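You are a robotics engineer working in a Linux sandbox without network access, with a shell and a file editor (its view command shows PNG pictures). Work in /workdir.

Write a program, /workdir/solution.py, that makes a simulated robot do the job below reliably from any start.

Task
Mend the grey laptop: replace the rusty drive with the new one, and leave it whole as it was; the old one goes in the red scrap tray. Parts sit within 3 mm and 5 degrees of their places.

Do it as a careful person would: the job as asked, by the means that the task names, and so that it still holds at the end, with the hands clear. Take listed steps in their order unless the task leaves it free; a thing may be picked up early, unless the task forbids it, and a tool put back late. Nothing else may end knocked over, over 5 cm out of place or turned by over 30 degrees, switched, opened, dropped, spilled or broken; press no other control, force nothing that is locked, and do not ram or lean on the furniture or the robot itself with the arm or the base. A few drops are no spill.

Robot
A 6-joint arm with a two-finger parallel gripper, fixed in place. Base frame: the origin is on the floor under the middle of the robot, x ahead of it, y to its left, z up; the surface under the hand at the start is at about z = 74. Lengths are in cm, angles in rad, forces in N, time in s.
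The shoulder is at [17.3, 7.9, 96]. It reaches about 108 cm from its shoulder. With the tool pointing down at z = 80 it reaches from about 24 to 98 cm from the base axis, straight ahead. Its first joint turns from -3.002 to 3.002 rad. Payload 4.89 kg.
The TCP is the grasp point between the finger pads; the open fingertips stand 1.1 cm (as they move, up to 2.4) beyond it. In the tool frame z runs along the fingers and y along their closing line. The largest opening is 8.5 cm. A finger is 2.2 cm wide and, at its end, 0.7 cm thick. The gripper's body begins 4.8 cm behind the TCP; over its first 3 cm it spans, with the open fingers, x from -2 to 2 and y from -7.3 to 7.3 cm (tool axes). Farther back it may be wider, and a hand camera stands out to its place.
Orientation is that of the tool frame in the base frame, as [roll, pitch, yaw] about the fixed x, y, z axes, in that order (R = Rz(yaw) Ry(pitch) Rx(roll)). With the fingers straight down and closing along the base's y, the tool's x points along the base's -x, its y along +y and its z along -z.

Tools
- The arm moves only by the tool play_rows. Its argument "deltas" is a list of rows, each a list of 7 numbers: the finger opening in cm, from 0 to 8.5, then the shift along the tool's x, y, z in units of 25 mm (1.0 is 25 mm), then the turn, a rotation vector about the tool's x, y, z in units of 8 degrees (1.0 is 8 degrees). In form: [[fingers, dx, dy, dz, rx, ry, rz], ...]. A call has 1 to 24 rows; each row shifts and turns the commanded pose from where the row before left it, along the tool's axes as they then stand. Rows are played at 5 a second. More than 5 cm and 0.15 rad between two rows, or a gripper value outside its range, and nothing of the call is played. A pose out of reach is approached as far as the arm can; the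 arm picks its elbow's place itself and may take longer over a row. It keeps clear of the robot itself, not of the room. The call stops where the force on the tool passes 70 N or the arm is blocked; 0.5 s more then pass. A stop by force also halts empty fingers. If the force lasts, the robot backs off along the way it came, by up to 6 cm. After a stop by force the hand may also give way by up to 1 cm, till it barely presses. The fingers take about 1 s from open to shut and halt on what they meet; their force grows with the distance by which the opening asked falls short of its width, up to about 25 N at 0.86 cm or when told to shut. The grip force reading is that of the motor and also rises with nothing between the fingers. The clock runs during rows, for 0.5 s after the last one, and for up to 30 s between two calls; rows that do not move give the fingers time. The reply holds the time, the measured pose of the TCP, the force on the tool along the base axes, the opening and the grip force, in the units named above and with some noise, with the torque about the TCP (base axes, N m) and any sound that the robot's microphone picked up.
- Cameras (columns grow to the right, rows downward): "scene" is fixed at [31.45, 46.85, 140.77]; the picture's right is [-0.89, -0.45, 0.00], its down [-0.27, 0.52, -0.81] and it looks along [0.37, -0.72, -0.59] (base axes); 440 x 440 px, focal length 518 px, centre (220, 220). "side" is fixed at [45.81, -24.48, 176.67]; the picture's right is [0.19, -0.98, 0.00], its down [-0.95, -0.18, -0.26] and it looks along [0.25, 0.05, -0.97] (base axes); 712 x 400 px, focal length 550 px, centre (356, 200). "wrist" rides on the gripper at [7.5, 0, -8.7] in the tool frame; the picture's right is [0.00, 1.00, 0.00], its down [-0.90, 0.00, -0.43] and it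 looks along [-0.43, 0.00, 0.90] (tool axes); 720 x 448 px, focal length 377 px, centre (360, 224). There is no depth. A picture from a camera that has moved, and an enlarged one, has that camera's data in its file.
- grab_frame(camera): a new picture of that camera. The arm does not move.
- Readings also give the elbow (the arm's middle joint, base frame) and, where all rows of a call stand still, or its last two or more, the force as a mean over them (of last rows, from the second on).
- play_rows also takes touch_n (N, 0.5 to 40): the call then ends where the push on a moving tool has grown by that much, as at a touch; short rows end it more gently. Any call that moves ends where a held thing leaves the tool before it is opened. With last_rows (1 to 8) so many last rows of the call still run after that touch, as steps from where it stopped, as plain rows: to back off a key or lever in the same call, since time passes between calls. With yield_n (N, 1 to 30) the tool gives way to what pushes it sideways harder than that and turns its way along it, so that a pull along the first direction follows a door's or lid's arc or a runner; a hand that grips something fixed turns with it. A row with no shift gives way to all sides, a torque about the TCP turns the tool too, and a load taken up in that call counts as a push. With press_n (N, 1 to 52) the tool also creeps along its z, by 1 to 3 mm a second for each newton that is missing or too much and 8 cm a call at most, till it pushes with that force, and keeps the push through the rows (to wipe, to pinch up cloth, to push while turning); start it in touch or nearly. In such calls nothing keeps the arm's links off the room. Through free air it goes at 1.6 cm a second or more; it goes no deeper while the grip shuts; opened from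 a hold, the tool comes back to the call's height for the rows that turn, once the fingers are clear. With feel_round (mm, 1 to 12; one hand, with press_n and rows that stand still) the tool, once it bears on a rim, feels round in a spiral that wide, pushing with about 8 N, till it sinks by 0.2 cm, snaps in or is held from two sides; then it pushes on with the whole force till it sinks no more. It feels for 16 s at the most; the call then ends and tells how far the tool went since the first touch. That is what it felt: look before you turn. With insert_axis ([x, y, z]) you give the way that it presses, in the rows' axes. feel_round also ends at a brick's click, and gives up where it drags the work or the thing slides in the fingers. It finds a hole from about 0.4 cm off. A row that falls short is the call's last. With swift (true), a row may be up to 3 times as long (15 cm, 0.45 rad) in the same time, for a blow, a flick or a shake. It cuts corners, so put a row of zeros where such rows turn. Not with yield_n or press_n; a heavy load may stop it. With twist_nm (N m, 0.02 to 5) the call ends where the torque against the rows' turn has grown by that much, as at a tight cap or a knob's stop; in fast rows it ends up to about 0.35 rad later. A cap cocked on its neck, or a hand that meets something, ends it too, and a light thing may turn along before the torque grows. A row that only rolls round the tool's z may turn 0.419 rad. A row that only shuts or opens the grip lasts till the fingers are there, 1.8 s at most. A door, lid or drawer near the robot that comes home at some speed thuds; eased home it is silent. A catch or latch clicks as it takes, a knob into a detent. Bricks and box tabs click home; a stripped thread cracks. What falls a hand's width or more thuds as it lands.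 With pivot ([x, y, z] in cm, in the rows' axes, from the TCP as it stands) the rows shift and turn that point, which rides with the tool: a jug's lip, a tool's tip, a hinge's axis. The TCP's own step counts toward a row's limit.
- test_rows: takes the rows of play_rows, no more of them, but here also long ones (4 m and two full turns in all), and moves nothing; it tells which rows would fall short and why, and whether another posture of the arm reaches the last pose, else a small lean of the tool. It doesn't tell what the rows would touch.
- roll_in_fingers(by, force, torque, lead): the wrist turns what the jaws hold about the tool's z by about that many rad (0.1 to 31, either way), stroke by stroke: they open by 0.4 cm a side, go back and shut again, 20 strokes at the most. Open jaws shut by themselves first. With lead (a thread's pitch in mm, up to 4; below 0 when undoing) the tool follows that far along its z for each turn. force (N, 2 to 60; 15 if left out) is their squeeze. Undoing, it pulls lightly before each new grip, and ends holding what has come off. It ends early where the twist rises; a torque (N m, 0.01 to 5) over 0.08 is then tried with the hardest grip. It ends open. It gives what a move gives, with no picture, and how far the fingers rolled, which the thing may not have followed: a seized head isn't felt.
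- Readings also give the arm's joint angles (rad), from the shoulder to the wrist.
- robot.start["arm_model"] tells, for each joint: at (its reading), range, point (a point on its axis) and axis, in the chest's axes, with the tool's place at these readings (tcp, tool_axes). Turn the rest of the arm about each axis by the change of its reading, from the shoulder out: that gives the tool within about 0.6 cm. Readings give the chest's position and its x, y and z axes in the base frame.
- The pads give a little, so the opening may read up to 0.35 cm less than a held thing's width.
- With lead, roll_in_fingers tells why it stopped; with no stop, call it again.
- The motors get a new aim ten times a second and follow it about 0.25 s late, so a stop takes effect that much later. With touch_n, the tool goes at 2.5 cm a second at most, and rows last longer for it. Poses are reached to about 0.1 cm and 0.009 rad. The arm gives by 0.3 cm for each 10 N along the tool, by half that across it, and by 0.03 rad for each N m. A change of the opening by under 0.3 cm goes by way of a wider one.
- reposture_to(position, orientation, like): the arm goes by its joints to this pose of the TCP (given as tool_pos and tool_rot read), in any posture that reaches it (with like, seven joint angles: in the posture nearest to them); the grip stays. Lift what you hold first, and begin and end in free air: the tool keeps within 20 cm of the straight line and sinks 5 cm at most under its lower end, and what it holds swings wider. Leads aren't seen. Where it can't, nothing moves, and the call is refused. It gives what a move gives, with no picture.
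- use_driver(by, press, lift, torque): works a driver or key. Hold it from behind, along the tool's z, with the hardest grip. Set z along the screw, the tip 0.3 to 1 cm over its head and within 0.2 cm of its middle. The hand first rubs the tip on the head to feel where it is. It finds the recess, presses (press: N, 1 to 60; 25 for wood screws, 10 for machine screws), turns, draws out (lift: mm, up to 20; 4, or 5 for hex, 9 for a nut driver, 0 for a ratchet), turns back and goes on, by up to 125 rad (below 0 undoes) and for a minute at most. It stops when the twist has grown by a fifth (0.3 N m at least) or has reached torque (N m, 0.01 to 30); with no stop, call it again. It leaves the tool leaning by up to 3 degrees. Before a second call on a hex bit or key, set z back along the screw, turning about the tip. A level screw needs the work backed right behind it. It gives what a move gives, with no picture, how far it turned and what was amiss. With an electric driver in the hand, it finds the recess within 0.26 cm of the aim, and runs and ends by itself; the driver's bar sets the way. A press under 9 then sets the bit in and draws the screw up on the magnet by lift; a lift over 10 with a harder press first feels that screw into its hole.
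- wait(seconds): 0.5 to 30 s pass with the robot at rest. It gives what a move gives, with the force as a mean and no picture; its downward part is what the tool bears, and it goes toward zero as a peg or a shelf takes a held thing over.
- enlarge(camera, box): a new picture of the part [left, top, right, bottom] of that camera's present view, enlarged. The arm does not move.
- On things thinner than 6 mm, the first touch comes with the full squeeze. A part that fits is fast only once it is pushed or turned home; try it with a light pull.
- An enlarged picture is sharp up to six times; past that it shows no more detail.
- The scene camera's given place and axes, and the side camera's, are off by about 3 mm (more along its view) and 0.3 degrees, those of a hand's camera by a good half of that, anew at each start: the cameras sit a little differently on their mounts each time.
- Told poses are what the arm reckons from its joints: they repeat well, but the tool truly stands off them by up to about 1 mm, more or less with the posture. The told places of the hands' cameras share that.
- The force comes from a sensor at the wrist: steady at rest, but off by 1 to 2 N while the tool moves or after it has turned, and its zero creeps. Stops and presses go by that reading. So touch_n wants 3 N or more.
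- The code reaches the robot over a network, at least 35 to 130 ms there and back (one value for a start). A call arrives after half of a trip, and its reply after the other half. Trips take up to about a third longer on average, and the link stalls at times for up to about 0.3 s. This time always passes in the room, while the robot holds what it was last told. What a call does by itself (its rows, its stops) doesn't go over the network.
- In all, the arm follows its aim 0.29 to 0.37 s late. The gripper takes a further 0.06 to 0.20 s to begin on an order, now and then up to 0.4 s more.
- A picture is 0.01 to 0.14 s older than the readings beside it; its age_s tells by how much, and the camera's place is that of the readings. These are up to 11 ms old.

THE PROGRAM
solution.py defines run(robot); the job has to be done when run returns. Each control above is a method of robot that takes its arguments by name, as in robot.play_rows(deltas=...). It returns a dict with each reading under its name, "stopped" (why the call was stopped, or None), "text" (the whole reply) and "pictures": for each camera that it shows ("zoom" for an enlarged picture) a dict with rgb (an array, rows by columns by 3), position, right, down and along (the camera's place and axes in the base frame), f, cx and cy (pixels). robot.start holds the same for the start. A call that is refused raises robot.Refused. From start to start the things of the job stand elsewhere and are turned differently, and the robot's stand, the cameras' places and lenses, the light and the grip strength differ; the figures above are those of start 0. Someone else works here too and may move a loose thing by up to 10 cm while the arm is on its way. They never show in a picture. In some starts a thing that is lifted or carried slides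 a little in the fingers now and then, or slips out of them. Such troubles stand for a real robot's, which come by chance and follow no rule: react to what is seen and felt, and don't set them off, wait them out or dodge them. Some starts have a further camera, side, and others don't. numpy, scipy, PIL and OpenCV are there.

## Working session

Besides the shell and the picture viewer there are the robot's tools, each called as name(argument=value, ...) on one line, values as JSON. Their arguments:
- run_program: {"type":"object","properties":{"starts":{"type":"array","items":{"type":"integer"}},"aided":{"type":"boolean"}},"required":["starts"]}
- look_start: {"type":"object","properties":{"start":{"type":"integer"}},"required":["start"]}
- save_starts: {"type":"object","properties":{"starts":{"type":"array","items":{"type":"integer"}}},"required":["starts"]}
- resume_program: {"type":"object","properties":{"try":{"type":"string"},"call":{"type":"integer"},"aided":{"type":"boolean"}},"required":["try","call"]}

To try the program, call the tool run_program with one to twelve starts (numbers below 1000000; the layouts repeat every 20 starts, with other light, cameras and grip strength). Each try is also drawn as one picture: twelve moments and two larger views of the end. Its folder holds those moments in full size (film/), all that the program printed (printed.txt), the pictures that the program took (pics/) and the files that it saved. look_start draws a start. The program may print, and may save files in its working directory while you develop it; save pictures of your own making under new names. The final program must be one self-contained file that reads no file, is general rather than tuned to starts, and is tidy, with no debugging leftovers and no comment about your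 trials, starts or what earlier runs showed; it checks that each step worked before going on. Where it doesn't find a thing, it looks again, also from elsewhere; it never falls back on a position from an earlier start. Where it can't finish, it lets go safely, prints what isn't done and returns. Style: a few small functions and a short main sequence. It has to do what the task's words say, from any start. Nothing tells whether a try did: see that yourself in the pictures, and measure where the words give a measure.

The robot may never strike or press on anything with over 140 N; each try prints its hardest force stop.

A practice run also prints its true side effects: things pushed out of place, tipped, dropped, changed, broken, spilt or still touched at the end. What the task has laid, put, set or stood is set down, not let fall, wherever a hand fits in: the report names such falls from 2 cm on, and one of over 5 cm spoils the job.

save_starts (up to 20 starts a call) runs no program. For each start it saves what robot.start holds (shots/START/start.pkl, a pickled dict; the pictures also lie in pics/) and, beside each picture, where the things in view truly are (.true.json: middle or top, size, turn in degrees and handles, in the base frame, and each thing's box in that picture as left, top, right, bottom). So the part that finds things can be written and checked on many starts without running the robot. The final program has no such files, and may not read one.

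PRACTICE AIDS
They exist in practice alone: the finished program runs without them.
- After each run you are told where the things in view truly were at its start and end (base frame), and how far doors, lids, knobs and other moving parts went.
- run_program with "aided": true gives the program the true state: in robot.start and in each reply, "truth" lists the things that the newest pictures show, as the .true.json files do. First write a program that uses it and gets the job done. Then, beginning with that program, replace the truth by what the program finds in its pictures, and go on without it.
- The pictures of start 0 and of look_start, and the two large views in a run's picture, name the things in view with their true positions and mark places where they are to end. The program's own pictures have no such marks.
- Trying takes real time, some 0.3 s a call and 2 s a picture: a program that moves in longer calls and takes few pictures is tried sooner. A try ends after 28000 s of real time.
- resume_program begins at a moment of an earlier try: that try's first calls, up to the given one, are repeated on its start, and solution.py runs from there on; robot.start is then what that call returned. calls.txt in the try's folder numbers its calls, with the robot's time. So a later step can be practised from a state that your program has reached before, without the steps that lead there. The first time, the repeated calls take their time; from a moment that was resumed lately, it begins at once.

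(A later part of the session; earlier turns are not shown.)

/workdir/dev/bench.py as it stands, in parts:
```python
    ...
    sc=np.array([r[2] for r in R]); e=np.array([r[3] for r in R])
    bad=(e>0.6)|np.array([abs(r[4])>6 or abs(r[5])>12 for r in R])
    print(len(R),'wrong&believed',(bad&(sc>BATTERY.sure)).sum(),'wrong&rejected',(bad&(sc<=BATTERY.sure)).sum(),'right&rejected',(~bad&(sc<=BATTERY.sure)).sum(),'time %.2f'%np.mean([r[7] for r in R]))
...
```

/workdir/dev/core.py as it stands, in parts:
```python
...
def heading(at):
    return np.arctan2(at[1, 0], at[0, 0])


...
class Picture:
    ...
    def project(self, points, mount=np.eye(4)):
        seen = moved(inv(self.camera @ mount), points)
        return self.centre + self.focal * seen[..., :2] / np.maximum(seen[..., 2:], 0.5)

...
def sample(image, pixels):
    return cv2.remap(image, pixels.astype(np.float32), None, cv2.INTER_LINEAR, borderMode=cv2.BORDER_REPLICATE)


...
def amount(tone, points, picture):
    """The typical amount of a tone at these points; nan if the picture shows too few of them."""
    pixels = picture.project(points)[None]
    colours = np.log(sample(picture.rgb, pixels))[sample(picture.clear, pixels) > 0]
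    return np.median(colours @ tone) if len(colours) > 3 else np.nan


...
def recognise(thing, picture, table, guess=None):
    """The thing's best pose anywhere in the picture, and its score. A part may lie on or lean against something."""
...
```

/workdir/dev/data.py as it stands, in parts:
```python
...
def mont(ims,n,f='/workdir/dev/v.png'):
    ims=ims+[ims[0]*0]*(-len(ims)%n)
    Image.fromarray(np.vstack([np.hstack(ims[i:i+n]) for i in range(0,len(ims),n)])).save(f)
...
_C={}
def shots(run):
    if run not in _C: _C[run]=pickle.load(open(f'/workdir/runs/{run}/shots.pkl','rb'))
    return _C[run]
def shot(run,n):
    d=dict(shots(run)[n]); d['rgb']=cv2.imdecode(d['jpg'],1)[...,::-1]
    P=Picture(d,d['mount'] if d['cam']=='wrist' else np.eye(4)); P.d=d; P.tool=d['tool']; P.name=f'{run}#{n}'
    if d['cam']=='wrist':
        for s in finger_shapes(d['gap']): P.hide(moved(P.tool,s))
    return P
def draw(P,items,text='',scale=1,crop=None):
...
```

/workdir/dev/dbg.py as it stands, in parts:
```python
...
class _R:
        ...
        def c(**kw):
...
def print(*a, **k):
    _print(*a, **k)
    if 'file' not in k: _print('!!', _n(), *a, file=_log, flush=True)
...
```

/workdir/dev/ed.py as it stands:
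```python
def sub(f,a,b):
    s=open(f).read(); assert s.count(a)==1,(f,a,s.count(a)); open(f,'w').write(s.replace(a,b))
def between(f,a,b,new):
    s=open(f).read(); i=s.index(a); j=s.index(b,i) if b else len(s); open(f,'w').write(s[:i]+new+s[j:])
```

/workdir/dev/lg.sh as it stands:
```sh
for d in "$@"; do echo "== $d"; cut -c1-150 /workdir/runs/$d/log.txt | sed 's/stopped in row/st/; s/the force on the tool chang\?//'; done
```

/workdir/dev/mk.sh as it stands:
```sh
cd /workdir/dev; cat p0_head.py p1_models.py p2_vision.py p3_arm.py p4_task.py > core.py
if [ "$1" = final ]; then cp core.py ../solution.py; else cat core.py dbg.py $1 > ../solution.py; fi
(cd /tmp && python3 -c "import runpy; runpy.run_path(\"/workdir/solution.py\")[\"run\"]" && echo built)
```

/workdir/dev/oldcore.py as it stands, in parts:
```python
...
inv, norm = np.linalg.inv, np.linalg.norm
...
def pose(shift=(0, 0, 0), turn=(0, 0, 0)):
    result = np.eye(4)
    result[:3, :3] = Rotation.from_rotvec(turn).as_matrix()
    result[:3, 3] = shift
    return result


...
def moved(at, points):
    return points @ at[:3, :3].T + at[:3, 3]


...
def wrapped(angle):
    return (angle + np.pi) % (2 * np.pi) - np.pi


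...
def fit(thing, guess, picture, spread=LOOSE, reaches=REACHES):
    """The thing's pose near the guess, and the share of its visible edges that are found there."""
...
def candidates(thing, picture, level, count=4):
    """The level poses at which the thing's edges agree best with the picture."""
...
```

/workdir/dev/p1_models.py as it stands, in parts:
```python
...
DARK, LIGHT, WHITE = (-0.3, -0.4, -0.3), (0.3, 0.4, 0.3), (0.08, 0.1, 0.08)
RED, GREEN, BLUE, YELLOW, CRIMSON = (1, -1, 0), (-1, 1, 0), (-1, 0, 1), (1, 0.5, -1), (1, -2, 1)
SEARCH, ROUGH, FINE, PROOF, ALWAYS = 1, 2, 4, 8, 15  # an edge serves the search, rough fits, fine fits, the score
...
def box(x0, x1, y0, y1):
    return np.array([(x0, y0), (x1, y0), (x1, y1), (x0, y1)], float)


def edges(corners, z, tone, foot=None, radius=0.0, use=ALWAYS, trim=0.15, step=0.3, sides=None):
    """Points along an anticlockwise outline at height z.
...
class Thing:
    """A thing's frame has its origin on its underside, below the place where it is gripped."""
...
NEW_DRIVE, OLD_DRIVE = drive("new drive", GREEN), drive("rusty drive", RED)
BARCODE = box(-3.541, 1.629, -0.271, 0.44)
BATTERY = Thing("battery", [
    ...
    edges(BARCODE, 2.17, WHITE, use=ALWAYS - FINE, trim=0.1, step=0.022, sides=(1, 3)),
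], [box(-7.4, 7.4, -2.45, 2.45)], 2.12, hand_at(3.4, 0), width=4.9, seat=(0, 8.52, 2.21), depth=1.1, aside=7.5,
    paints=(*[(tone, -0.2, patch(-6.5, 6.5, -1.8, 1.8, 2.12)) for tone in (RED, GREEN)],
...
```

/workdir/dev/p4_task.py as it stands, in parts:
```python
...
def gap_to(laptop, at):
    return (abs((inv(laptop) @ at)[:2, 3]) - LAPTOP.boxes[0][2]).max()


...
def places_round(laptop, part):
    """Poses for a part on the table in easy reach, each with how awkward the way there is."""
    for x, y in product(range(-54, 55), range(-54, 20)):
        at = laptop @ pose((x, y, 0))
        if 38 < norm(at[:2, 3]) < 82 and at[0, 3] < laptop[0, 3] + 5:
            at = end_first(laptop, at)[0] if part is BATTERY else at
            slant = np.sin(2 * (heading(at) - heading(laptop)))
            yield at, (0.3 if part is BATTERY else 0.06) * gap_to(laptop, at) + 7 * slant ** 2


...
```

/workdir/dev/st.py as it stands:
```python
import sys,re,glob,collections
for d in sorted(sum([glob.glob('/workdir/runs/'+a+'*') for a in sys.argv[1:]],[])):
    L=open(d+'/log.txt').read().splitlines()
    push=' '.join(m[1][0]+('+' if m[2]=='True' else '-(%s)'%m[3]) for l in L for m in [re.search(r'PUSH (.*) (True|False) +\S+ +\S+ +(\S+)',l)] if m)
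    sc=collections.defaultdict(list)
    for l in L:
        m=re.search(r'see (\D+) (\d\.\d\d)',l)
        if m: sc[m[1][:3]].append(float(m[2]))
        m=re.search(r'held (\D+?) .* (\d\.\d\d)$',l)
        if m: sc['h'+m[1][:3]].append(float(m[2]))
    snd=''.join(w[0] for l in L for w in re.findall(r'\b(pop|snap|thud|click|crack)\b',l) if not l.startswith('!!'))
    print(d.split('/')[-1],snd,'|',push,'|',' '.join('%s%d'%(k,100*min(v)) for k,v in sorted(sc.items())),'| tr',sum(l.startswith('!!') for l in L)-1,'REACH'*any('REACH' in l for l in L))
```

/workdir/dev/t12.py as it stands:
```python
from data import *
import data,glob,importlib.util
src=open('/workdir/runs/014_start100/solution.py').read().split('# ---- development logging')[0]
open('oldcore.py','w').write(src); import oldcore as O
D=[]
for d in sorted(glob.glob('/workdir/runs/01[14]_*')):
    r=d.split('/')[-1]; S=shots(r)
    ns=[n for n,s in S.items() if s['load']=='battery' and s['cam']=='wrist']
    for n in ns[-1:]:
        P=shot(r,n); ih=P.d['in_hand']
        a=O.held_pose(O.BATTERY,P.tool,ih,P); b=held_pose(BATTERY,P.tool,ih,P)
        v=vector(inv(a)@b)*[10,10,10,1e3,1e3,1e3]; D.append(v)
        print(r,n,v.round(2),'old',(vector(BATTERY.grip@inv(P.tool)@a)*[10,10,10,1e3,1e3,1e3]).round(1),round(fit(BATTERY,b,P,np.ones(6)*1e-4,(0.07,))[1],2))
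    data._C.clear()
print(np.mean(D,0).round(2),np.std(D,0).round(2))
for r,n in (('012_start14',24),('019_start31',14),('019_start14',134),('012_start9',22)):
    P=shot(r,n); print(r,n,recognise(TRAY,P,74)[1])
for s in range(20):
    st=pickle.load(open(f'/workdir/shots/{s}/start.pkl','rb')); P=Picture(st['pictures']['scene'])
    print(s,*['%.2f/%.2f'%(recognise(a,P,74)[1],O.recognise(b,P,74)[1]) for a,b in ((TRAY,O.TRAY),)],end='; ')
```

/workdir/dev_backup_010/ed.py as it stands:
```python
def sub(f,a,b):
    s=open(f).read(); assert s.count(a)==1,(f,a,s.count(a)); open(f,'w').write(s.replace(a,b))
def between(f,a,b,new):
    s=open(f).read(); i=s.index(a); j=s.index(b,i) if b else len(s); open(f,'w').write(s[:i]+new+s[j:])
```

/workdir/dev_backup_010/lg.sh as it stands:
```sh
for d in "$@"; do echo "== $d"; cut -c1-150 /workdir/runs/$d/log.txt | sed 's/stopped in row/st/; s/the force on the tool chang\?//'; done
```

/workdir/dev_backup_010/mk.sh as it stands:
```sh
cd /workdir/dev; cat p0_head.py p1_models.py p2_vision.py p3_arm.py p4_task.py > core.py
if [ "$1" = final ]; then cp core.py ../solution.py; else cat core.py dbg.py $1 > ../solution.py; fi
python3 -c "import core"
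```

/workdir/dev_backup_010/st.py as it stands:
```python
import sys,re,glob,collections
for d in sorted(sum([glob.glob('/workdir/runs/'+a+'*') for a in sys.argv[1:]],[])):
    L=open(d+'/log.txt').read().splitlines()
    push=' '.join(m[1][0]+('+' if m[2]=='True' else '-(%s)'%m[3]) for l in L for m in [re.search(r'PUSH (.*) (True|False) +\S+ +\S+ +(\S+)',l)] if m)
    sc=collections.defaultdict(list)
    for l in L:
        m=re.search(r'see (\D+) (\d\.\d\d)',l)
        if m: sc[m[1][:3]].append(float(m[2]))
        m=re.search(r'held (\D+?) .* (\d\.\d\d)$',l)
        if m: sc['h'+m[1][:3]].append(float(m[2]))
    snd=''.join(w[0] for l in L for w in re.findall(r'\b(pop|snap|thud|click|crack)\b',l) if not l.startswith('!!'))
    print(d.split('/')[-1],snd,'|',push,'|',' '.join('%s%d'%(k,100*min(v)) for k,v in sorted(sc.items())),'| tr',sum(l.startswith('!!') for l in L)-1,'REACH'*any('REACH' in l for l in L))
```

View /workdir/dev/v.png

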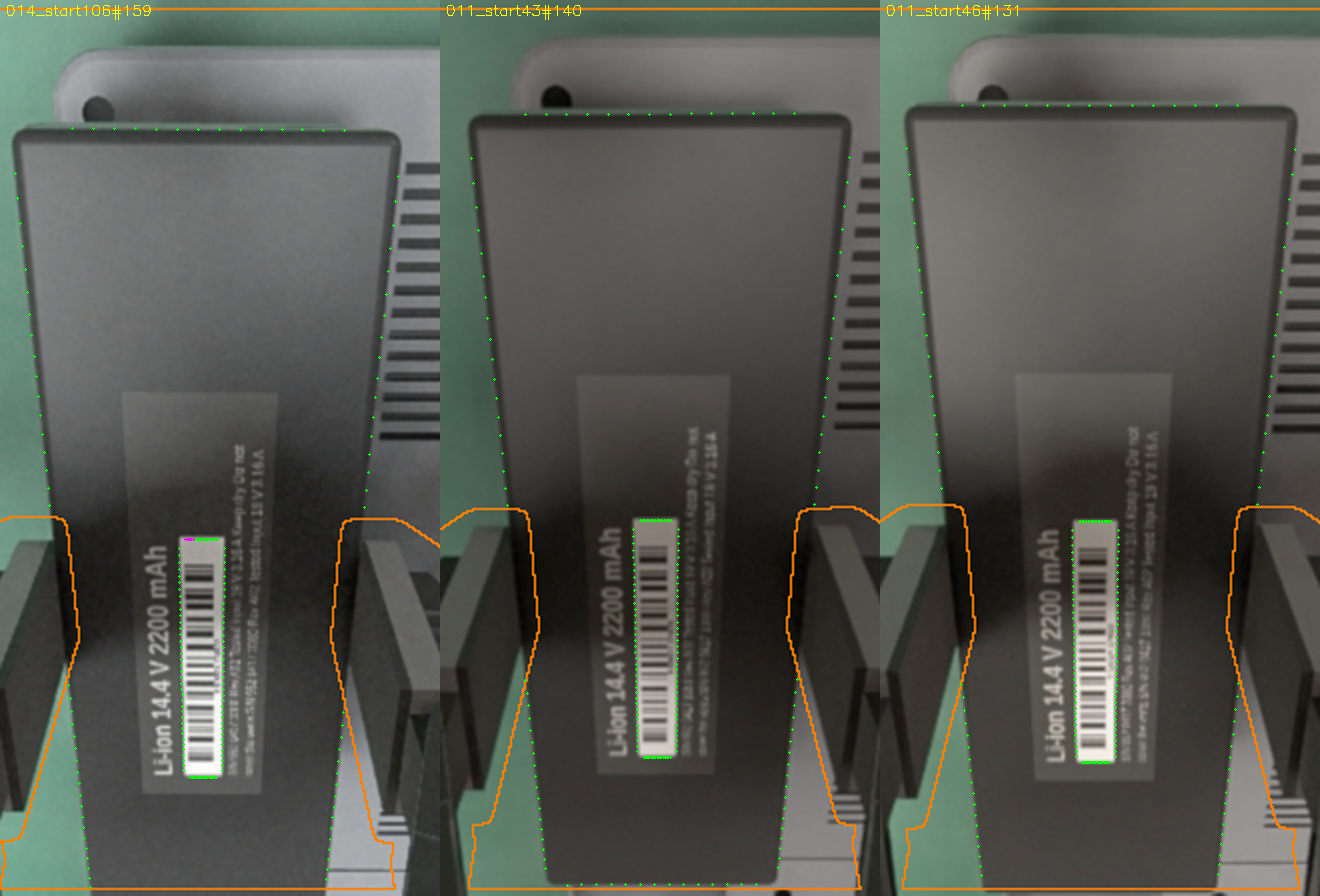

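```bash
cd /workdir/dev; python3 - <<'EOF'
from ed import *
f='p1_models.py'
between(f,'BARCODE =','], [box(-7.4,','''CASING, BARCODE = box(-7.41, 7.41, -2.436, 2.436), box(-3.541, 1.629, -0.271, 0.44)
BATTERY = Thing("battery", [
    edges(CASING, 2.123, DARK, foot=np.nan, radius=0.166, use=FINE, trim=0.3),
    edges(CASING, 2.123, DARK, foot=0.2, radius=0.166, use=ALWAYS - FINE, trim=0.3, step=0.45),
    edges(box(-7.6, 7.6, -2.6, 2.6), 2.123, RED, use=SEARCH, step=0.15),
    edges(BARCODE, 2.17, WHITE, trim=0.1, step=0.13),
    edges(BARCODE, 2.17, WHITE, use=ALWAYS - FINE, trim=0.1, step=0.04, sides=(1, 3)),
''')
sub(f,'[box(-7.4, 7.4, -2.45, 2.45)]','[CASING]')
EOF
bash mk.sh; python3 -c "
import numpy as np; np.set_printoptions(suppress=True,linewidth=200); exec(open('t12.py').read())" | cut -c1-330 | awk 'NR==25'; python3 bench.py b6
```

```text
built
[-0.   -0.   -0.01 -0.21 -0.17  0.  ] [0.05 0.01 0.03 0.75 0.85 0.04]
414 wrong&believed 0 wrong&rejected 5 right&rejected 0 time 0.75
right scores pct [0.81 0.83 0.85 0.9  0.94] err [0.15 0.22 0.27]
017_start13 63 sc 0.00 e 9.00 dtilt 0 dyaw 0 tilt 16
017_start13 84 sc 0.00 e 9.00 dtilt 0 dyaw 0 tilt 16
017_start13 105 sc 0.00 e 9.00 dtilt 0 dyaw 0 tilt 16
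017_start5 64 sc 0.13 e 7.07 dtilt 8 dyaw 14 tilt 6
017_start9 100 sc 0.28 e 11.30 dtilt 13 dyaw 134 tilt 0
```

```bash
cd /workdir/dev; python3 - <<'EOF'
from ed import *
sub('p4_task.py','''            slant = np.sin(2 * (heading(at) - heading(laptop)))
            yield at, (0.3 if part is BATTERY else 0.06) * gap_to(laptop, at) + 7 * slant ** 2''','''            slant = abs(np.sin(2 * (heading(at) - heading(laptop))))
            yield at, (0.3 if part is BATTERY else 0.06) * gap_to(laptop, at) + 7 * slant''')
EOF
bash mk.sh
```

```text
built
```

run_program(starts=[112,113,114,115,116,117,118,119,123,124,126,128])

```text
start 112: the program ran to its end; ended at 288 s after 156 calls; force stops 0; side effects: none; picture: runs/020_start112/film.png
truly, at the start (base frame, cm): grey laptop middle [80.8, -11.7, 76.1], turned -86.0 degrees; new drive middle [69.2, -41.4, 74.9], turned 117.0 degrees; grey bay cover middle [79.4, -17.3, 77.6], turned -86.0 degrees; slim battery middle [89.2, -11.1, 77.3], turned -86.0 degrees; rusty drive middle [76.1, -20.9, 76.1], turned -86.0 degrees; scrap top [77.3, 16.0, 74.4], turned -90.0 degrees; red scrap tray middle [77.3, 16.0, 75.1], turned -90.0 degrees
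truly, at the end (base frame, cm): grey laptop middle [80.8, -11.7, 76.1], turned -86.0 degrees; new drive middle [76.1, -20.9, 76.1], turned -86.0 degrees; grey bay cover middle [79.3, -17.3, 77.6], turned -86.0 degrees; slim battery middle [89.2, -11.1, 77.3], turned -86.0 degrees; rusty drive middle [77.5, 15.9, 75.3], turned -90.0 degrees; scrap top [77.3, 16.0, 74.4], turned -90.0 degrees; small memory module middle [85.1, -11.7, 75.6], turned -86.0 degrees; small memory module middle [81.6, -11.9, 75.6], turned -86.0 degrees; leaflet middle [110.7, -10.8, 87.3], turned -85.0 degrees; red scrap tray middle [77.3, 16.0, 75.1], turned -90.0 degrees
Trying again, as the battery slipped out of the fingers.
The laptop is mended and the rusty drive is in the scrap tray.

start 113: the program ran to its end; ended at 268 s after 151 calls; force stops 0; side effects: none; picture: runs/020_start113/film.png
truly, at the start (base frame, cm): grey laptop middle [71.2, -23.2, 76.1], turned -101.0 degrees; new drive middle [69.3, -53.8, 74.9], turned 145.0 degrees; grey bay cover middle [68.4, -28.3, 77.6], turned -101.0 degrees; slim battery middle [79.4, -24.8, 77.3], turned -101.0 degrees; rusty drive middle [64.3, -30.9, 76.1], turned -101.0 degrees; scrap top [72.3, 6.0, 74.4], turned -90.0 degrees; red scrap tray middle [72.3, 6.0, 75.1], turned -90.0 degrees; small memory module middle [71.9, -23.6, 75.6], turned -101.0 degrees; small memory module middle [75.3, -24.2, 75.6], turned -101.0 degrees
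truly, at the end (base frame, cm): grey laptop middle [71.2, -23.2, 76.1], turned -101.0 degrees; new drive middle [64.3, -30.9, 76.1], turned -101.0 degrees; grey bay cover middle [68.3, -28.3, 77.6], turned -101.0 degrees; slim battery middle [79.4, -24.8, 77.3], turned -101.0 degrees; rusty drive middle [72.4, 6.0, 75.3], turned -90.0 degrees; scrap top [72.3, 6.0, 74.4], turned -90.0 degrees; small memory module middle [75.3, -24.2, 75.6], turned -101.0 degrees; small memory module middle [71.9, -23.6, 75.6], turned -101.0 degrees; leaflet middle [103.9, -28.9, 87.3], turned -83.0 degrees; red scrap tray middle [72.3, 6.0, 75.1], turned -90.0 degrees
The laptop is mended and the rusty drive is in the scrap tray.

start 114: the program ran to its end; ended at 277 s after 157 calls; force stops 0; side effects: none; picture: runs/020_start114/film.png
truly, at the start (base frame, cm): grey laptop middle [72.1, -18.1, 76.1], turned -99.0 degrees; new drive middle [69.6, -43.6, 74.9], turned 154.0 degrees; grey bay cover middle [69.4, -23.2, 77.6], turned -99.0 degrees; slim battery middle [80.4, -19.4, 77.3], turned -99.0 degrees; rusty drive middle [65.4, -26.0, 76.1], turned -99.0 degrees; scrap top [77.3, 11.0, 74.4], turned -90.0 degrees
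truly, at the end (base frame, cm): grey laptop middle [72.1, -18.1, 76.1], turned -99.0 degrees; new drive middle [65.4, -25.9, 76.1], turned -99.0 degrees; grey bay cover middle [69.4, -23.2, 77.6], turned -99.0 degrees; slim battery middle [80.4, -19.4, 77.3], turned -99.0 degrees; rusty drive middle [77.4, 11.0, 75.3], turned -90.0 degrees; scrap top [77.3, 11.0, 74.4], turned -90.0 degrees; small memory module middle [76.2, -19.0, 75.6], turned -99.0 degrees; small memory module middle [72.8, -18.4, 75.6], turned -99.0 degrees; leaflet middle [109.6, -17.5, 87.3], turned -90.0 degrees; red scrap tray middle [77.3, 11.0, 75.1], turned -90.0 degrees
The laptop is mended and the rusty drive is in the scrap tray.

start 115: the program ran to its end; ended at 302 s after 173 calls; force stops 0; side effects: none; picture: runs/020_start115/film.png
truly, at the start (base frame, cm): grey laptop middle [66.9, -26.8, 76.1], turned -91.0 degrees; new drive middle [69.4, -56.6, 74.9], turned 147.0 degrees; grey bay cover middle [65.0, -32.2, 77.6], turned -91.0 degrees; slim battery middle [75.3, -26.9, 77.3], turned -91.0 degrees; rusty drive middle [61.4, -35.5, 76.1], turned -91.0 degrees; scrap top [67.3, 6.0, 74.4], turned -90.0 degrees; red scrap tray middle [67.3, 6.0, 75.1], turned -90.0 degrees
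truly, at the end (base frame, cm): grey laptop middle [66.8, -26.7, 76.1], turned -91.0 degrees; new drive middle [61.3, -35.4, 76.1], turned -91.0 degrees; grey bay cover middle [64.9, -32.2, 77.6], turned -91.0 degrees; slim battery middle [75.3, -26.9, 77.3], turned -91.0 degrees; rusty drive middle [67.4, 6.0, 75.3], turned -90.0 degrees; scrap top [67.3, 6.0, 74.4], turned -90.0 degrees; small memory module middle [71.1, -27.1, 75.6], turned -91.0 degrees; small memory module middle [67.6, -27.0, 75.6], turned -91.0 degrees; leaflet middle [101.0, -18.0, 87.3], turned -103.0 degrees; red scrap tray middle [67.3, 6.0, 75.1], turned -90.0 degrees
Trying again, as the rusty drive slipped out of the fingers.
The laptop is mended and the rusty drive is in the scrap tray.

start 116: the program ran to its end; ended at 294 s after 164 calls; force stops 0; side effects: none; picture: runs/020_start116/film.png
truly, at the start (base frame, cm): grey laptop middle [84.2, -18.5, 76.1], turned -86.0 degrees; new drive middle [85.6, -51.6, 74.9], turned -124.0 degrees; grey bay cover middle [82.8, -24.1, 77.6], turned -86.0 degrees; slim battery middle [92.6, -17.9, 77.3], turned -86.0 degrees; rusty drive middle [79.6, -27.7, 76.1], turned -86.0 degrees; scrap top [77.3, 11.0, 74.4], turned -90.0 degrees; red scrap tray middle [77.3, 11.0, 75.1], turned -90.0 degrees
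truly, at the end (base frame, cm): grey laptop middle [84.1, -18.5, 76.1], turned -86.0 degrees; new drive middle [79.5, -27.7, 76.1], turned -85.0 degrees; grey bay cover middle [82.8, -24.1, 77.6], turned -85.0 degrees; slim battery middle [92.5, -17.8, 77.3], turned -85.0 degrees; rusty drive middle [77.4, 11.0, 75.3], turned -90.0 degrees; scrap top [77.3, 11.0, 74.4], turned -90.0 degrees; small memory module middle [88.4, -18.4, 75.6], turned -86.0 degrees; small memory module middle [85.0, -18.7, 75.6], turned -86.0 degrees; leaflet middle [116.6, -13.2, 87.3], turned -89.0 degrees; red scrap tray middle [77.3, 11.0, 75.1], turned -90.0 degrees
The laptop is mended and the rusty drive is in the scrap tray.

start 117: the program ran to its end; ended at 295 s after 158 calls; force stops 0; side effects: none; picture: runs/020_start117/film.png
truly, at the start (base frame, cm): grey laptop middle [83.2, -24.3, 76.1], turned -82.0 degrees; new drive middle [73.4, -50.7, 74.9], turned 51.0 degrees; grey bay cover middle [82.1, -30.0, 77.6], turned -82.0 degrees; slim battery middle [91.5, -23.1, 77.3], turned -82.0 degrees; rusty drive middle [79.1, -33.7, 76.1], turned -82.0 degrees; scrap top [77.3, 6.0, 74.4], turned -90.0 degrees
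truly, at the end (base frame, cm): grey laptop middle [83.2, -24.2, 76.1], turned -82.0 degrees; new drive middle [79.0, -33.7, 76.1], turned -82.0 degrees; grey bay cover middle [82.1, -29.9, 77.6], turned -82.0 degrees; slim battery middle [91.5, -23.1, 77.3], turned -82.0 degrees; rusty drive middle [77.3, 6.0, 75.3], turned -90.0 degrees; scrap top [77.3, 6.0, 74.4], turned -90.0 degrees; small memory module middle [87.4, -23.9, 75.6], turned -82.0 degrees; small memory module middle [84.0, -24.4, 75.6], turned -82.0 degrees; leaflet middle [112.5, -20.0, 87.3], turned -93.0 degrees; red scrap tray middle [77.3, 6.0, 75.1], turned -90.0 degrees
The laptop is mended and the rusty drive is in the scrap tray.

start 118: the program ran to its end; ended at 271 s after 154 calls; force stops 0; side effects: none; picture: runs/020_start118/film.png
truly, at the start (base frame, cm): grey laptop middle [64.5, -32.9, 76.1], turned -85.0 degrees; new drive middle [66.1, -63.6, 74.9], turned -169.0 degrees; grey bay cover middle [63.2, -38.5, 77.6], turned -85.0 degrees; slim battery middle [72.9, -32.2, 77.3], turned -85.0 degrees; rusty drive middle [59.9, -42.1, 76.1], turned -85.0 degrees; scrap top [67.3, 1.0, 74.4], turned -90.0 degrees; red scrap tray middle [67.3, 1.0, 75.1], turned -90.0 degrees
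truly, at the end (base frame, cm): grey laptop middle [64.5, -32.9, 76.1], turned -85.0 degrees; new drive middle [59.9, -42.1, 76.1], turned -85.0 degrees; grey bay cover middle [63.1, -38.5, 77.6], turned -85.0 degrees; slim battery middle [72.9, -32.2, 77.3], turned -85.0 degrees; rusty drive middle [67.4, 1.0, 75.3], turned -90.0 degrees; scrap top [67.3, 1.0, 74.4], turned -90.0 degrees; small memory module middle [68.8, -32.8, 75.6], turned -85.0 degrees; small memory module middle [65.3, -33.0, 75.6], turned -85.0 degrees; leaflet middle [90.2, -26.4, 87.3], turned -93.0 degrees; red scrap tray middle [67.3, 1.0, 75.1], turned -90.0 degrees
The laptop is mended and the rusty drive is in the scrap tray.

start 119: the program ran to its end; ended at 311 s after 181 calls; force stops 0; side effects: none; picture: runs/020_start119/film.png
truly, at the start (base frame, cm): grey laptop middle [71.4, -14.0, 76.1], turned -88.0 degrees; new drive middle [66.5, -42.0, 74.9], turned -155.0 degrees; grey bay cover middle [69.7, -19.5, 77.6], turned -88.0 degrees; slim battery middle [79.8, -13.7, 77.3], turned -88.0 degrees; rusty drive middle [66.3, -22.9, 76.1], turned -88.0 degrees; scrap top [72.3, 16.0, 74.4], turned -90.0 degrees; small memory module middle [75.6, -14.1, 75.6], turned -88.0 degrees; red scrap tray middle [72.3, 16.0, 75.1], turned -90.0 degrees
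truly, at the end (base frame, cm): grey laptop middle [71.3, -13.9, 76.1], turned -89.0 degrees; new drive middle [66.2, -22.9, 76.1], turned -89.0 degrees; grey bay cover middle [69.6, -19.5, 77.6], turned -89.0 degrees; slim battery middle [79.7, -13.7, 77.3], turned -89.0 degrees; rusty drive middle [72.3, 16.0, 75.3], turned -90.0 degrees; scrap top [72.3, 16.0, 74.4], turned -90.0 degrees; small memory module middle [75.6, -14.1, 75.6], turned -89.0 degrees; small memory module middle [72.1, -14.2, 75.6], turned -89.0 degrees; leaflet middle [106.8, -17.4, 87.3], turned -90.0 degrees; red scrap tray middle [72.3, 16.0, 75.1], turned -90.0 degrees
The laptop is mended and the rusty drive is in the scrap tray.

start 123: the program ran to its end; ended at 287 s after 158 calls; force stops 0; side effects: none; picture: runs/020_start123/film.png
truly, at the start (base frame, cm): grey laptop middle [87.3, -24.1, 76.1], turned -102.0 degrees; new drive middle [60.0, -40.9, 74.9], turned 59.0 degrees; grey bay cover middle [84.3, -29.1, 77.6], turned -102.0 degrees; slim battery middle [95.5, -25.8, 77.3], turned -102.0 degrees; rusty drive middle [80.2, -31.6, 76.1], turned -102.0 degrees; scrap top [82.3, 6.0, 74.4], turned -90.0 degrees
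truly, at the end (base frame, cm): grey laptop middle [84.9, -23.4, 76.1], turned -102.0 degrees; new drive middle [77.8, -30.9, 76.1], turned -102.0 degrees; grey bay cover middle [81.9, -28.4, 77.6], turned -102.0 degrees; slim battery middle [93.1, -25.2, 77.3], turned -102.0 degrees; rusty drive middle [82.4, 6.0, 75.3], turned -90.0 degrees; scrap top [82.3, 6.0, 74.4], turned -90.0 degrees; small memory module middle [89.0, -24.6, 75.6], turned -102.0 degrees; small memory module middle [85.6, -23.8, 75.6], turned -102.0 degrees; leaflet middle [119.3, -8.9, 87.3], turned -93.0 degrees; red scrap tray middle [82.3, 6.0, 75.1], turned -90.0 degrees
The laptop is mended and the rusty drive is in the scrap tray.

start 124: the program ran to its end; ended at 302 s after 172 calls; force stops 0; side effects: none; picture: runs/020_start124/film.png
truly, at the start (base frame, cm): grey laptop middle [58.4, -22.4, 76.1], turned -99.0 degrees; new drive middle [74.8, -53.2, 74.9], turned 62.0 degrees; grey bay cover middle [55.8, -27.5, 77.6], turned -99.0 degrees; slim battery middle [66.7, -23.7, 77.3], turned -99.0 degrees; rusty drive middle [51.8, -30.2, 76.1], turned -99.0 degrees; scrap top [67.3, 6.0, 74.4], turned -90.0 degrees; small memory module middle [59.2, -22.7, 75.6], turned -99.0 degrees; small memory module middle [62.6, -23.3, 75.6], turned -99.0 degrees
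truly, at the end (base frame, cm): grey laptop middle [58.4, -22.3, 76.1], turned -99.0 degrees; new drive middle [51.7, -30.2, 76.1], turned -99.0 degrees; grey bay cover middle [55.7, -27.5, 77.6], turned -99.0 degrees; slim battery middle [66.7, -23.6, 77.3], turned -99.0 degrees; rusty drive middle [67.3, 6.0, 75.3], turned -90.0 degrees; scrap top [67.3, 6.0, 74.4], turned -90.0 degrees; small memory module middle [62.6, -23.2, 75.6], turned -99.0 degrees; small memory module middle [59.2, -22.7, 75.6], turned -99.0 degrees; leaflet middle [95.6, -23.8, 87.3], turned -97.0 degrees; red scrap tray middle [67.3, 6.0, 75.1], turned -90.0 degrees
Trying again, as the cover slipped out of the fingers.
The laptop is mended and the rusty drive is in the scrap tray.

start 126: the program ran to its end; ended at 290 s after 170 calls; force stops 0; side effects: none; picture: runs/020_start126/film.png
truly, at the start (base frame, cm): grey laptop middle [66.1, -31.9, 76.1], turned -109.0 degrees; new drive middle [88.1, -31.7, 74.9], turned -92.0 degrees; grey bay cover middle [62.6, -36.5, 77.6], turned -109.0 degrees; slim battery middle [74.0, -34.6, 77.3], turned -109.0 degrees; rusty drive middle [58.2, -38.5, 76.1], turned -109.0 degrees; scrap top [77.3, 1.0, 74.4], turned -90.0 degrees; small memory module middle [66.8, -32.4, 75.6], turned -109.0 degrees; small memory module middle [70.0, -33.5, 75.6], turned -109.0 degrees
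truly, at the end (base frame, cm): grey laptop middle [66.0, -31.9, 76.1], turned -109.0 degrees; new drive middle [58.1, -38.5, 76.1], turned -109.0 degrees; grey bay cover middle [62.5, -36.5, 77.6], turned -109.0 degrees; slim battery middle [74.0, -34.6, 77.3], turned -109.0 degrees; rusty drive middle [77.4, 1.0, 75.3], turned -90.0 degrees; scrap top [77.3, 1.0, 74.4], turned -90.0 degrees; small memory module middle [70.0, -33.5, 75.6], turned -109.0 degrees; small memory module middle [66.7, -32.4, 75.6], turned -109.0 degrees; red scrap tray middle [77.3, 1.0, 75.1], turned -90.0 degrees; leaflet middle [114.0, -21.4, 87.3], turned -95.0 degrees
Trying again, as the new drive slipped out of the fingers.
The laptop is mended and the rusty drive is in the scrap tray.

start 128: the program ran to its end; ended at 330 s after 184 calls; force stops 0; side effects: none; picture: runs/020_start128/film.png
truly, at the start (base frame, cm): grey laptop middle [57.3, -19.6, 76.1], turned -112.0 degrees; new drive middle [54.0, -46.9, 74.9], turned 101.0 degrees; grey bay cover middle [53.6, -24.0, 77.6], turned -112.0 degrees; slim battery middle [65.1, -22.7, 77.3], turned -112.0 degrees; rusty drive middle [49.1, -25.7, 76.1], turned -112.0 degrees; scrap top [67.3, 11.0, 74.4], turned -90.0 degrees; small memory module middle [58.0, -20.1, 75.6], turned -112.0 degrees; small memory module middle [61.2, -21.4, 75.6], turned -112.0 degrees
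truly, at the end (base frame, cm): grey laptop middle [57.3, -19.6, 76.1], turned -112.0 degrees; new drive middle [49.0, -25.7, 76.1], turned -112.0 degrees; grey bay cover middle [53.5, -24.0, 77.6], turned -112.0 degrees; slim battery middle [65.1, -22.7, 77.3], turned -112.0 degrees; rusty drive middle [67.4, 11.0, 75.3], turned -90.0 degrees; scrap top [67.3, 11.0, 74.4], turned -90.0 degrees; small memory module middle [61.1, -21.4, 75.6], turned -112.0 degrees; small memory module middle [57.9, -20.1, 75.6], turned -112.0 degrees; red scrap tray middle [67.3, 11.0, 75.1], turned -90.0 degrees; leaflet middle [102.0, -11.2, 87.3], turned -87.0 degrees
Trying again, as the battery slipped out of the fingers.
The laptop is mended and the rusty drive is in the scrap tray.
```

```bash
cd /workdir/dev; python3 st.py 020 | cut -c1-160; for d in ../runs/020_*; do echo $(basename $d) $(grep -h "free \[" $d/log.txt | sed 's/ t0.0//'); done; grep -h "see" ../runs/020_*/log.txt | awk '{for(i=1;i<=NF;i++) if ($i ~ /^0\.[0-6][0-9]$/) {print; break}}' | head
```

```text
020_start112 pppsss | n+ c+ b+ | bat86 cov72 hbat93 hcov76 hnew83 hrus82 lap80 new93 rus85 scr86 | tr 1 
020_start113 pppsss | n+ c+ b+ | bat96 cov71 hbat93 hcov77 hnew84 hrus83 lap93 new86 rus88 scr87 | tr 0 
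020_start114 pppsss | n+ c+ b+ | bat87 cov71 hbat95 hcov76 hnew82 hrus84 lap92 new89 rus84 scr89 | tr 0 
020_start115 pppsss | n+ c+ b+ | bat88 cov71 hbat94 hcov73 hnew81 hrus80 lap91 new92 rus84 scr89 | tr 1 
020_start116 pppsss | n+ c+ b+ | bat87 cov73 hbat89 hcov74 hnew81 hrus81 lap92 new95 rus84 scr93 | tr 0 
020_start117 pppsss | n+ c+ b+ | bat87 cov71 hbat84 hcov75 hnew83 hrus78 lap89 new95 rus84 scr87 | tr 0 
020_start118 pppsss | n+ c+ b+ | bat87 cov71 hbat93 hcov75 hnew85 hrus81 lap88 new94 rus89 scr93 | tr 0 
020_start119 pppsss | n+ c+ b-(10.3) b+ | bat88 cov72 hbat86 hcov74 hnew80 hrus85 lap91 new92 rus85 scr92 | tr 0 
020_start123 pppsss | n+ c+ b+ | bat95 cov72 hbat92 hcov76 hnew85 hrus82 lap93 new92 rus86 scr0 | tr 0 
020_start124 pppsss | n+ c+ b+ | bat90 cov72 hbat95 hcov75 hnew83 hrus82 lap87 new92 rus86 scr93 | tr 1 
020_start126 pppsss | n+ c+ b+ | bat95 cov71 hbat88 hcov72 hnew81 hrus82 lap94 new95 rus84 scr94 | tr 1 
020_start128 pppsss | n+ c+ b+ | bat0 cov71 hbat94 hcov73 hnew84 hrus83 lap91 new93 rus84 scr92 | tr 1 
020_start112 free [ 56.88 -13.3 73.96] h-176.2 free [ 56.88 -13.3 73.96] h-176.2 free [ 55.13 -32.46 73.96] h-86.2
020_start113 free [ 50.56 -13.16 73.99] h169.3 free [ 50.11 -47.68 73.99] h-100.7
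020_start114 free [53.41 -8.03 73.95] h171.1 free [ 56.5 -59.14 73.95] h-98.9
020_start115 free [ 45.71 -26.25 74.02] h178.9 free [ 47.14 -57.28 74.02] h-91.1
020_start116 free [ 58.94 -19.42 74.22] h-175.6 free [ 57.25 -36.6 74.22] h-85.6
020_start117 free [ 58.22 -27.85 73.94] h-172.1 free [58.55 20.66 73.94] h-82.1
020_start118 free [ 44.32 -34.58 74. ] h-175.2 free [ 45.73 -63.56 74. ] h-85.2
020_start119 free [49.93 -6.54 73.95] h-178.2 free [51.75 30.54 73.95] h-88.2
020_start123 free [ 63.47 -10.76 73.96] h167.9 free [60.6 9.28 73.96] h-102.1
020_start124 free [ 54.69 -52.17 73.91] h-98.7 free [45.74 14.96 73.91] h-98.7
020_start126 free [ 55.58 -60.01 73.97] h-108.5 free [55.65 -6.25 73.97] h-108.5
020_start128 free [ 43.39 -43.02 74.04] h-112.2 free [ 43.39 -43.02 74.04] h-112.2 free [48.33 27.32 74.04] h-112.2
   #1 t0 see scrap tray 0.00 None
   #32 t56 see battery 0.30 [ 64.66 -22.62  76.53] h68.1 t39.3
   #34 t62 see battery 0.31 [ 67.1  -16.18  76.11] h66.2 t3.6
   #35 t62 see battery 0.00 None
   #37 t69 see battery 0.00 None
```

View /workdir/runs/020_start128/film.png

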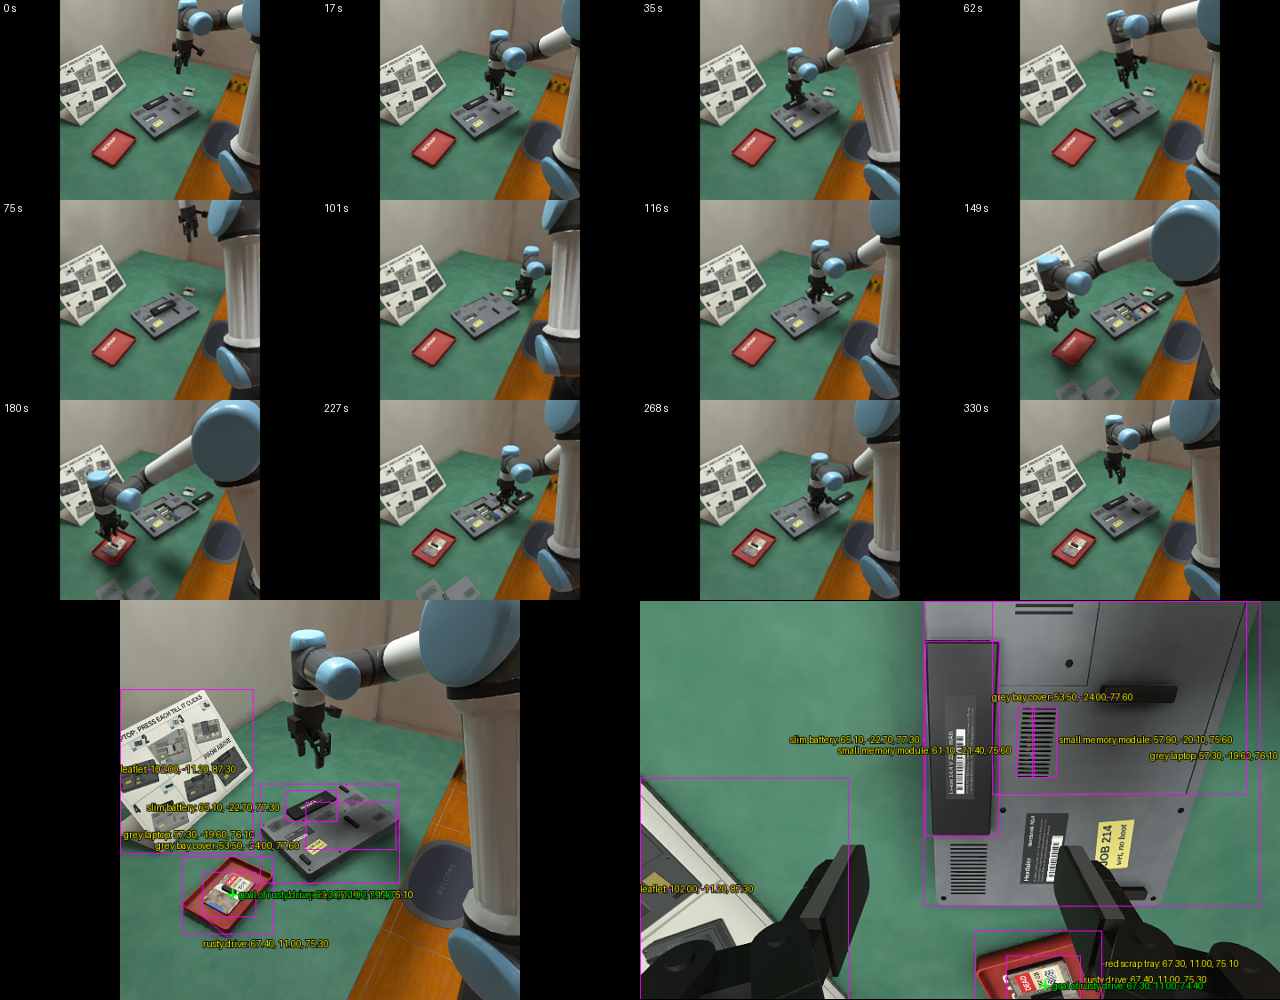

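```bash
cd /workdir/dev; bash lg.sh 020_start128 | sed -n 8,28p; python3 - <<'EOF'
from data import *
ims=[]
for n in (32,34,35,37):
    P=shot('020_start128',n); at,sc=recognise(BATTERY,P,74); ims.append(draw(P,[(BATTERY,at)] if at is not None else [],'%.2f'%sc))
mont(ims,2)
EOF
```

```text
   free [ 43.39 -43.02  74.04] h-112.2 t0.0
#14 t24 pick battery
   #16 t28 see battery 0.89 [ 65.16 -22.68  76.21] h-112.2 t0.0
   #20 t38 [65.13, -22.73, 81.18] F [0.0, 0.3, -2.2] gap 4.91 None pop 
   #22 t39 held battery  -0.3   0.4  -0.4   3.2  -6.6   1.4 0.95
   #23 t42 [53.52, -18.07, 82.47] F [0.6, -0.5, 0.3] gap 0.0 st 7: the held thing left the too  
!! #23 t42 Trying again, as the battery slipped out of the fingers.
#23 t42 free_hand
#25 t45 take_off battery
   free [ 43.39 -43.02  74.04] h-112.2 t0.0
#30 t53 pick battery
   #32 t56 see battery 0.30 [ 64.66 -22.62  76.53] h68.1 t39.3
   #34 t62 see battery 0.31 [ 67.1  -16.18  76.11] h66.2 t3.6
   #35 t62 see battery 0.00 None
   #37 t69 see battery 0.00 None
   #39 t74 see battery 0.96 [ 58.9  -20.03  76.96] h-114.7 t1.0
   #41 t79 see battery 0.95 [ 58.7  -20.19  77.31] h-114.6 t0.3
   #46 t89 held battery   0.3   0.5  -0.2   5.2  -2.6  -4.2 0.95
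   #50 t95 held battery   0.4   0.6  -0.6   6.7  -2.0  -4.7 0.94
   #52 t100 [43.35, -42.87, 77.52] F [-0.1, -0.3, -1.8] gap 4.88 st 7:   
#54 t104 take_off cover
```

View /workdir/dev/v.png

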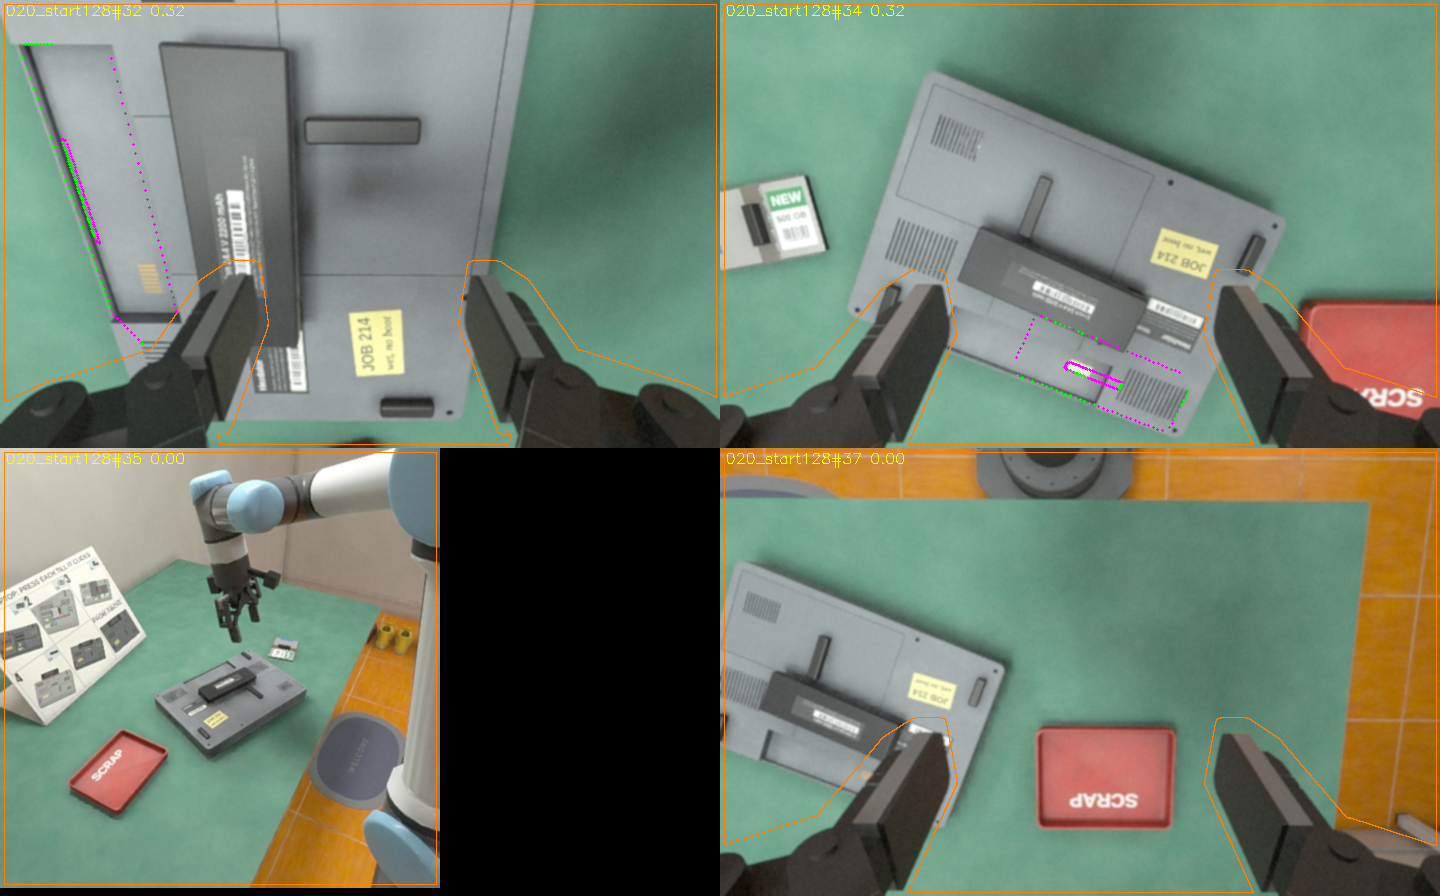

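```bash
cd /workdir/dev; cat > t14.py <<'EOF'
from data import *
import oldcore as O
T=pose((58.7,-20.19,77.31),(0,0,np.radians(-114.6)))
for n in (32,34,35,37,39):
    P=shot('020_start128',n)
    C=[at for l in (0,1.6,3.3) for at in candidates(BATTERY,P,74+l)]
    d=sorted((round(norm(c[:2,3]-T[:2,3]),1),round(np.degrees(wrapped(heading(c)-heading(T))))) for c in C)[:3]
    at,sc=fit(BATTERY,T,P)
    print(n,d,'fit',round(sc,2),[[round(float(amount(t,moved(at,p),P)),2) for p in ps] for t,l,*ps in BATTERY.paints],'old',round(O.recognise(O.BATTERY,P,74)[1],2))
EOF
python3 t14.py
```

```text
32 [(np.float64(5.3), 4), (np.float64(6.4), -179), (np.float64(6.4), 1)] fit 0.72 [[-0.04], [0.04], [5.09, 4.75]] old 0.77
34 [(np.float64(7.9), -176), (np.float64(8.9), -176), (np.float64(8.9), -176)] fit 0.89 [[-0.05], [0.05], [5.05, 4.76]] old 0.92
35 [(np.float64(27.0), -68), (np.float64(27.0), 112), (np.float64(27.6), -68)] fit 0.85 [[-0.01], [0.01], [4.82, 4.61]] old 0.64
37 [(np.float64(26.1), -65), (np.float64(26.1), 115), (np.float64(26.2), -65)] fit 0.88 [[-0.04], [0.04], [5.0, 4.82]] old 0.3
39 [(np.float64(0.3), 1), (np.float64(1.2), 1), (np.float64(65.9), -65)] fit 0.96 [[-0.03], [0.03], [5.0, 4.8]] old 0.88
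```

```bash
cd /workdir/dev; python3 - <<'EOF'
from data import *
import data,glob,random
out=[];seat=[]
for d in sorted(glob.glob('/workdir/runs/01[2379]_*')):
    r=d.split('/')[-1]
    for n,s in shots(r).items():
        if s['load'] or not s['truth'] or not (s['cam']=='scene' or s['position'][2]>100): continue
        t=[x for x in s['truth'] if 'battery' in x['name']]
        if not t or t[0]['tilt']>40 or r=='017_start13': continue
        P=shot(r,n); T=pose(np.array(t[0]['centre'])-[0,0,1],(0,0,np.radians(t[0]['yaw'])))
        px=P.project(moved(T,BATTERY.blocks[0]))
        if (sample(P.clear,px[None])>0).all():
            (seat if abs(t[0]['centre'][2]-77.3)<0.1 else out).append((r,n))
    data._C.clear()
random.seed(1); print(len(out),len(seat)); C=sorted(out+random.sample(seat,40)); pickle.dump(C,open('cases_wide.pkl','wb'))
EOF
cp cases_wide.pkl cases.pkl; sed -i 's/bad=(e>0.6)|np.array(\[abs(r\[4\])>6 or abs(r\[5\])>12 for r in R\])/k=float(os.environ.get("K",1)); bad=(e>0.6*k)|np.array([abs(r[4])>6*k or abs(r[5])>12 for r in R])/' bench.py; K=7 python3 bench.py w0 | head -2
python3 - <<'EOF'
from ed import *
f='p1_models.py'
sub(f,'''    edges(box(-7.6, 7.6, -2.6, 2.6), 2.123, RED, use=SEARCH, step=0.15),
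''','''    edges(box(-7.6, 7.6, -2.6, 2.6), 2.123, np.add(DARK, RED), use=SEARCH, step=0.15),
    edges(BARCODE, 2.17, LIGHT, use=SEARCH, step=0.15),
''')
EOF
bash mk.sh; K=7 python3 bench.py w1; python3 t14.py | sed 's/np.float64//g'
```

```text
41 125
81 wrong&believed 2 wrong&rejected 31 right&rejected 0 time 1.26
right scores pct [0.83 0.83 0.83 0.85 0.86] err [0.32 2.49 3.71]
built
81 wrong&believed 4 wrong&rejected 11 right&rejected 0 time 1.87
right scores pct [0.8  0.81 0.82 0.85 0.86] err [0.38 3.31 3.85]
012_start13 24 sc 0.58 e 57.90 dtilt 17 dyaw -21 tilt 0
012_start14 24 sc 0.30 e 29.76 dtilt 32 dyaw 14 tilt 0
012_start9 22 sc 0.63 e 3.15 dtilt 4 dyaw -14 tilt 26
013_start0 22 sc 0.59 e 14.98 dtilt 35 dyaw -137 tilt 0
013_start0 33 sc 0.61 e 5.94 dtilt 30 dyaw 161 tilt 0
013_start0 43 sc 0.60 e 5.60 dtilt 28 dyaw 165 tilt 0
013_start12 22 sc 0.66 e 33.76 dtilt -13 dyaw -109 tilt 15
013_start13 22 sc 0.57 e 23.34 dtilt -9 dyaw 30 tilt 25
013_start14 24 sc 0.42 e 7.87 dtilt 17 dyaw 152 tilt 10
013_start15 22 sc 0.77 e 1.07 dtilt -11 dyaw -14 tilt 21
013_start4 22 sc 0.62 e 80.44 dtilt -13 dyaw -110 tilt 24
013_start6 22 sc 0.63 e 10.64 dtilt -2 dyaw -121 tilt 18
017_start12 1 sc 0.84 e 5.12 dtilt 18 dyaw 1 tilt 0
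019_start13 10 sc 0.86 e 4.53 dtilt 21 dyaw 2 tilt 0
019_start31 10 sc 0.59 e 4.12 dtilt 34 dyaw 122 tilt 0
32 [((0.3), 178), ((0.4), -2), ((2.4), -179)] fit 0.72 [[-0.04], [0.04], [5.09, 4.75]] old 0.77
34 [((0.1), -179), ((0.3), -179), ((0.3), 1)] fit 0.89 [[-0.05], [0.05], [5.05, 4.76]] old 0.92
35 [((16.2), 94), ((17.3), 91), ((18.8), 91)] fit 0.85 [[-0.01], [0.01], [4.82, 4.61]] old 0.64
37 [((0.3), 1), ((0.7), -179), ((1.3), 1)] fit 0.88 [[-0.04], [0.04], [5.0, 4.82]] old 0.3
39 [((0.1), -179), ((0.1), 1), ((0.3), 1)] fit 0.96 [[-0.03], [0.03], [5.0, 4.8]] old 0.88
```

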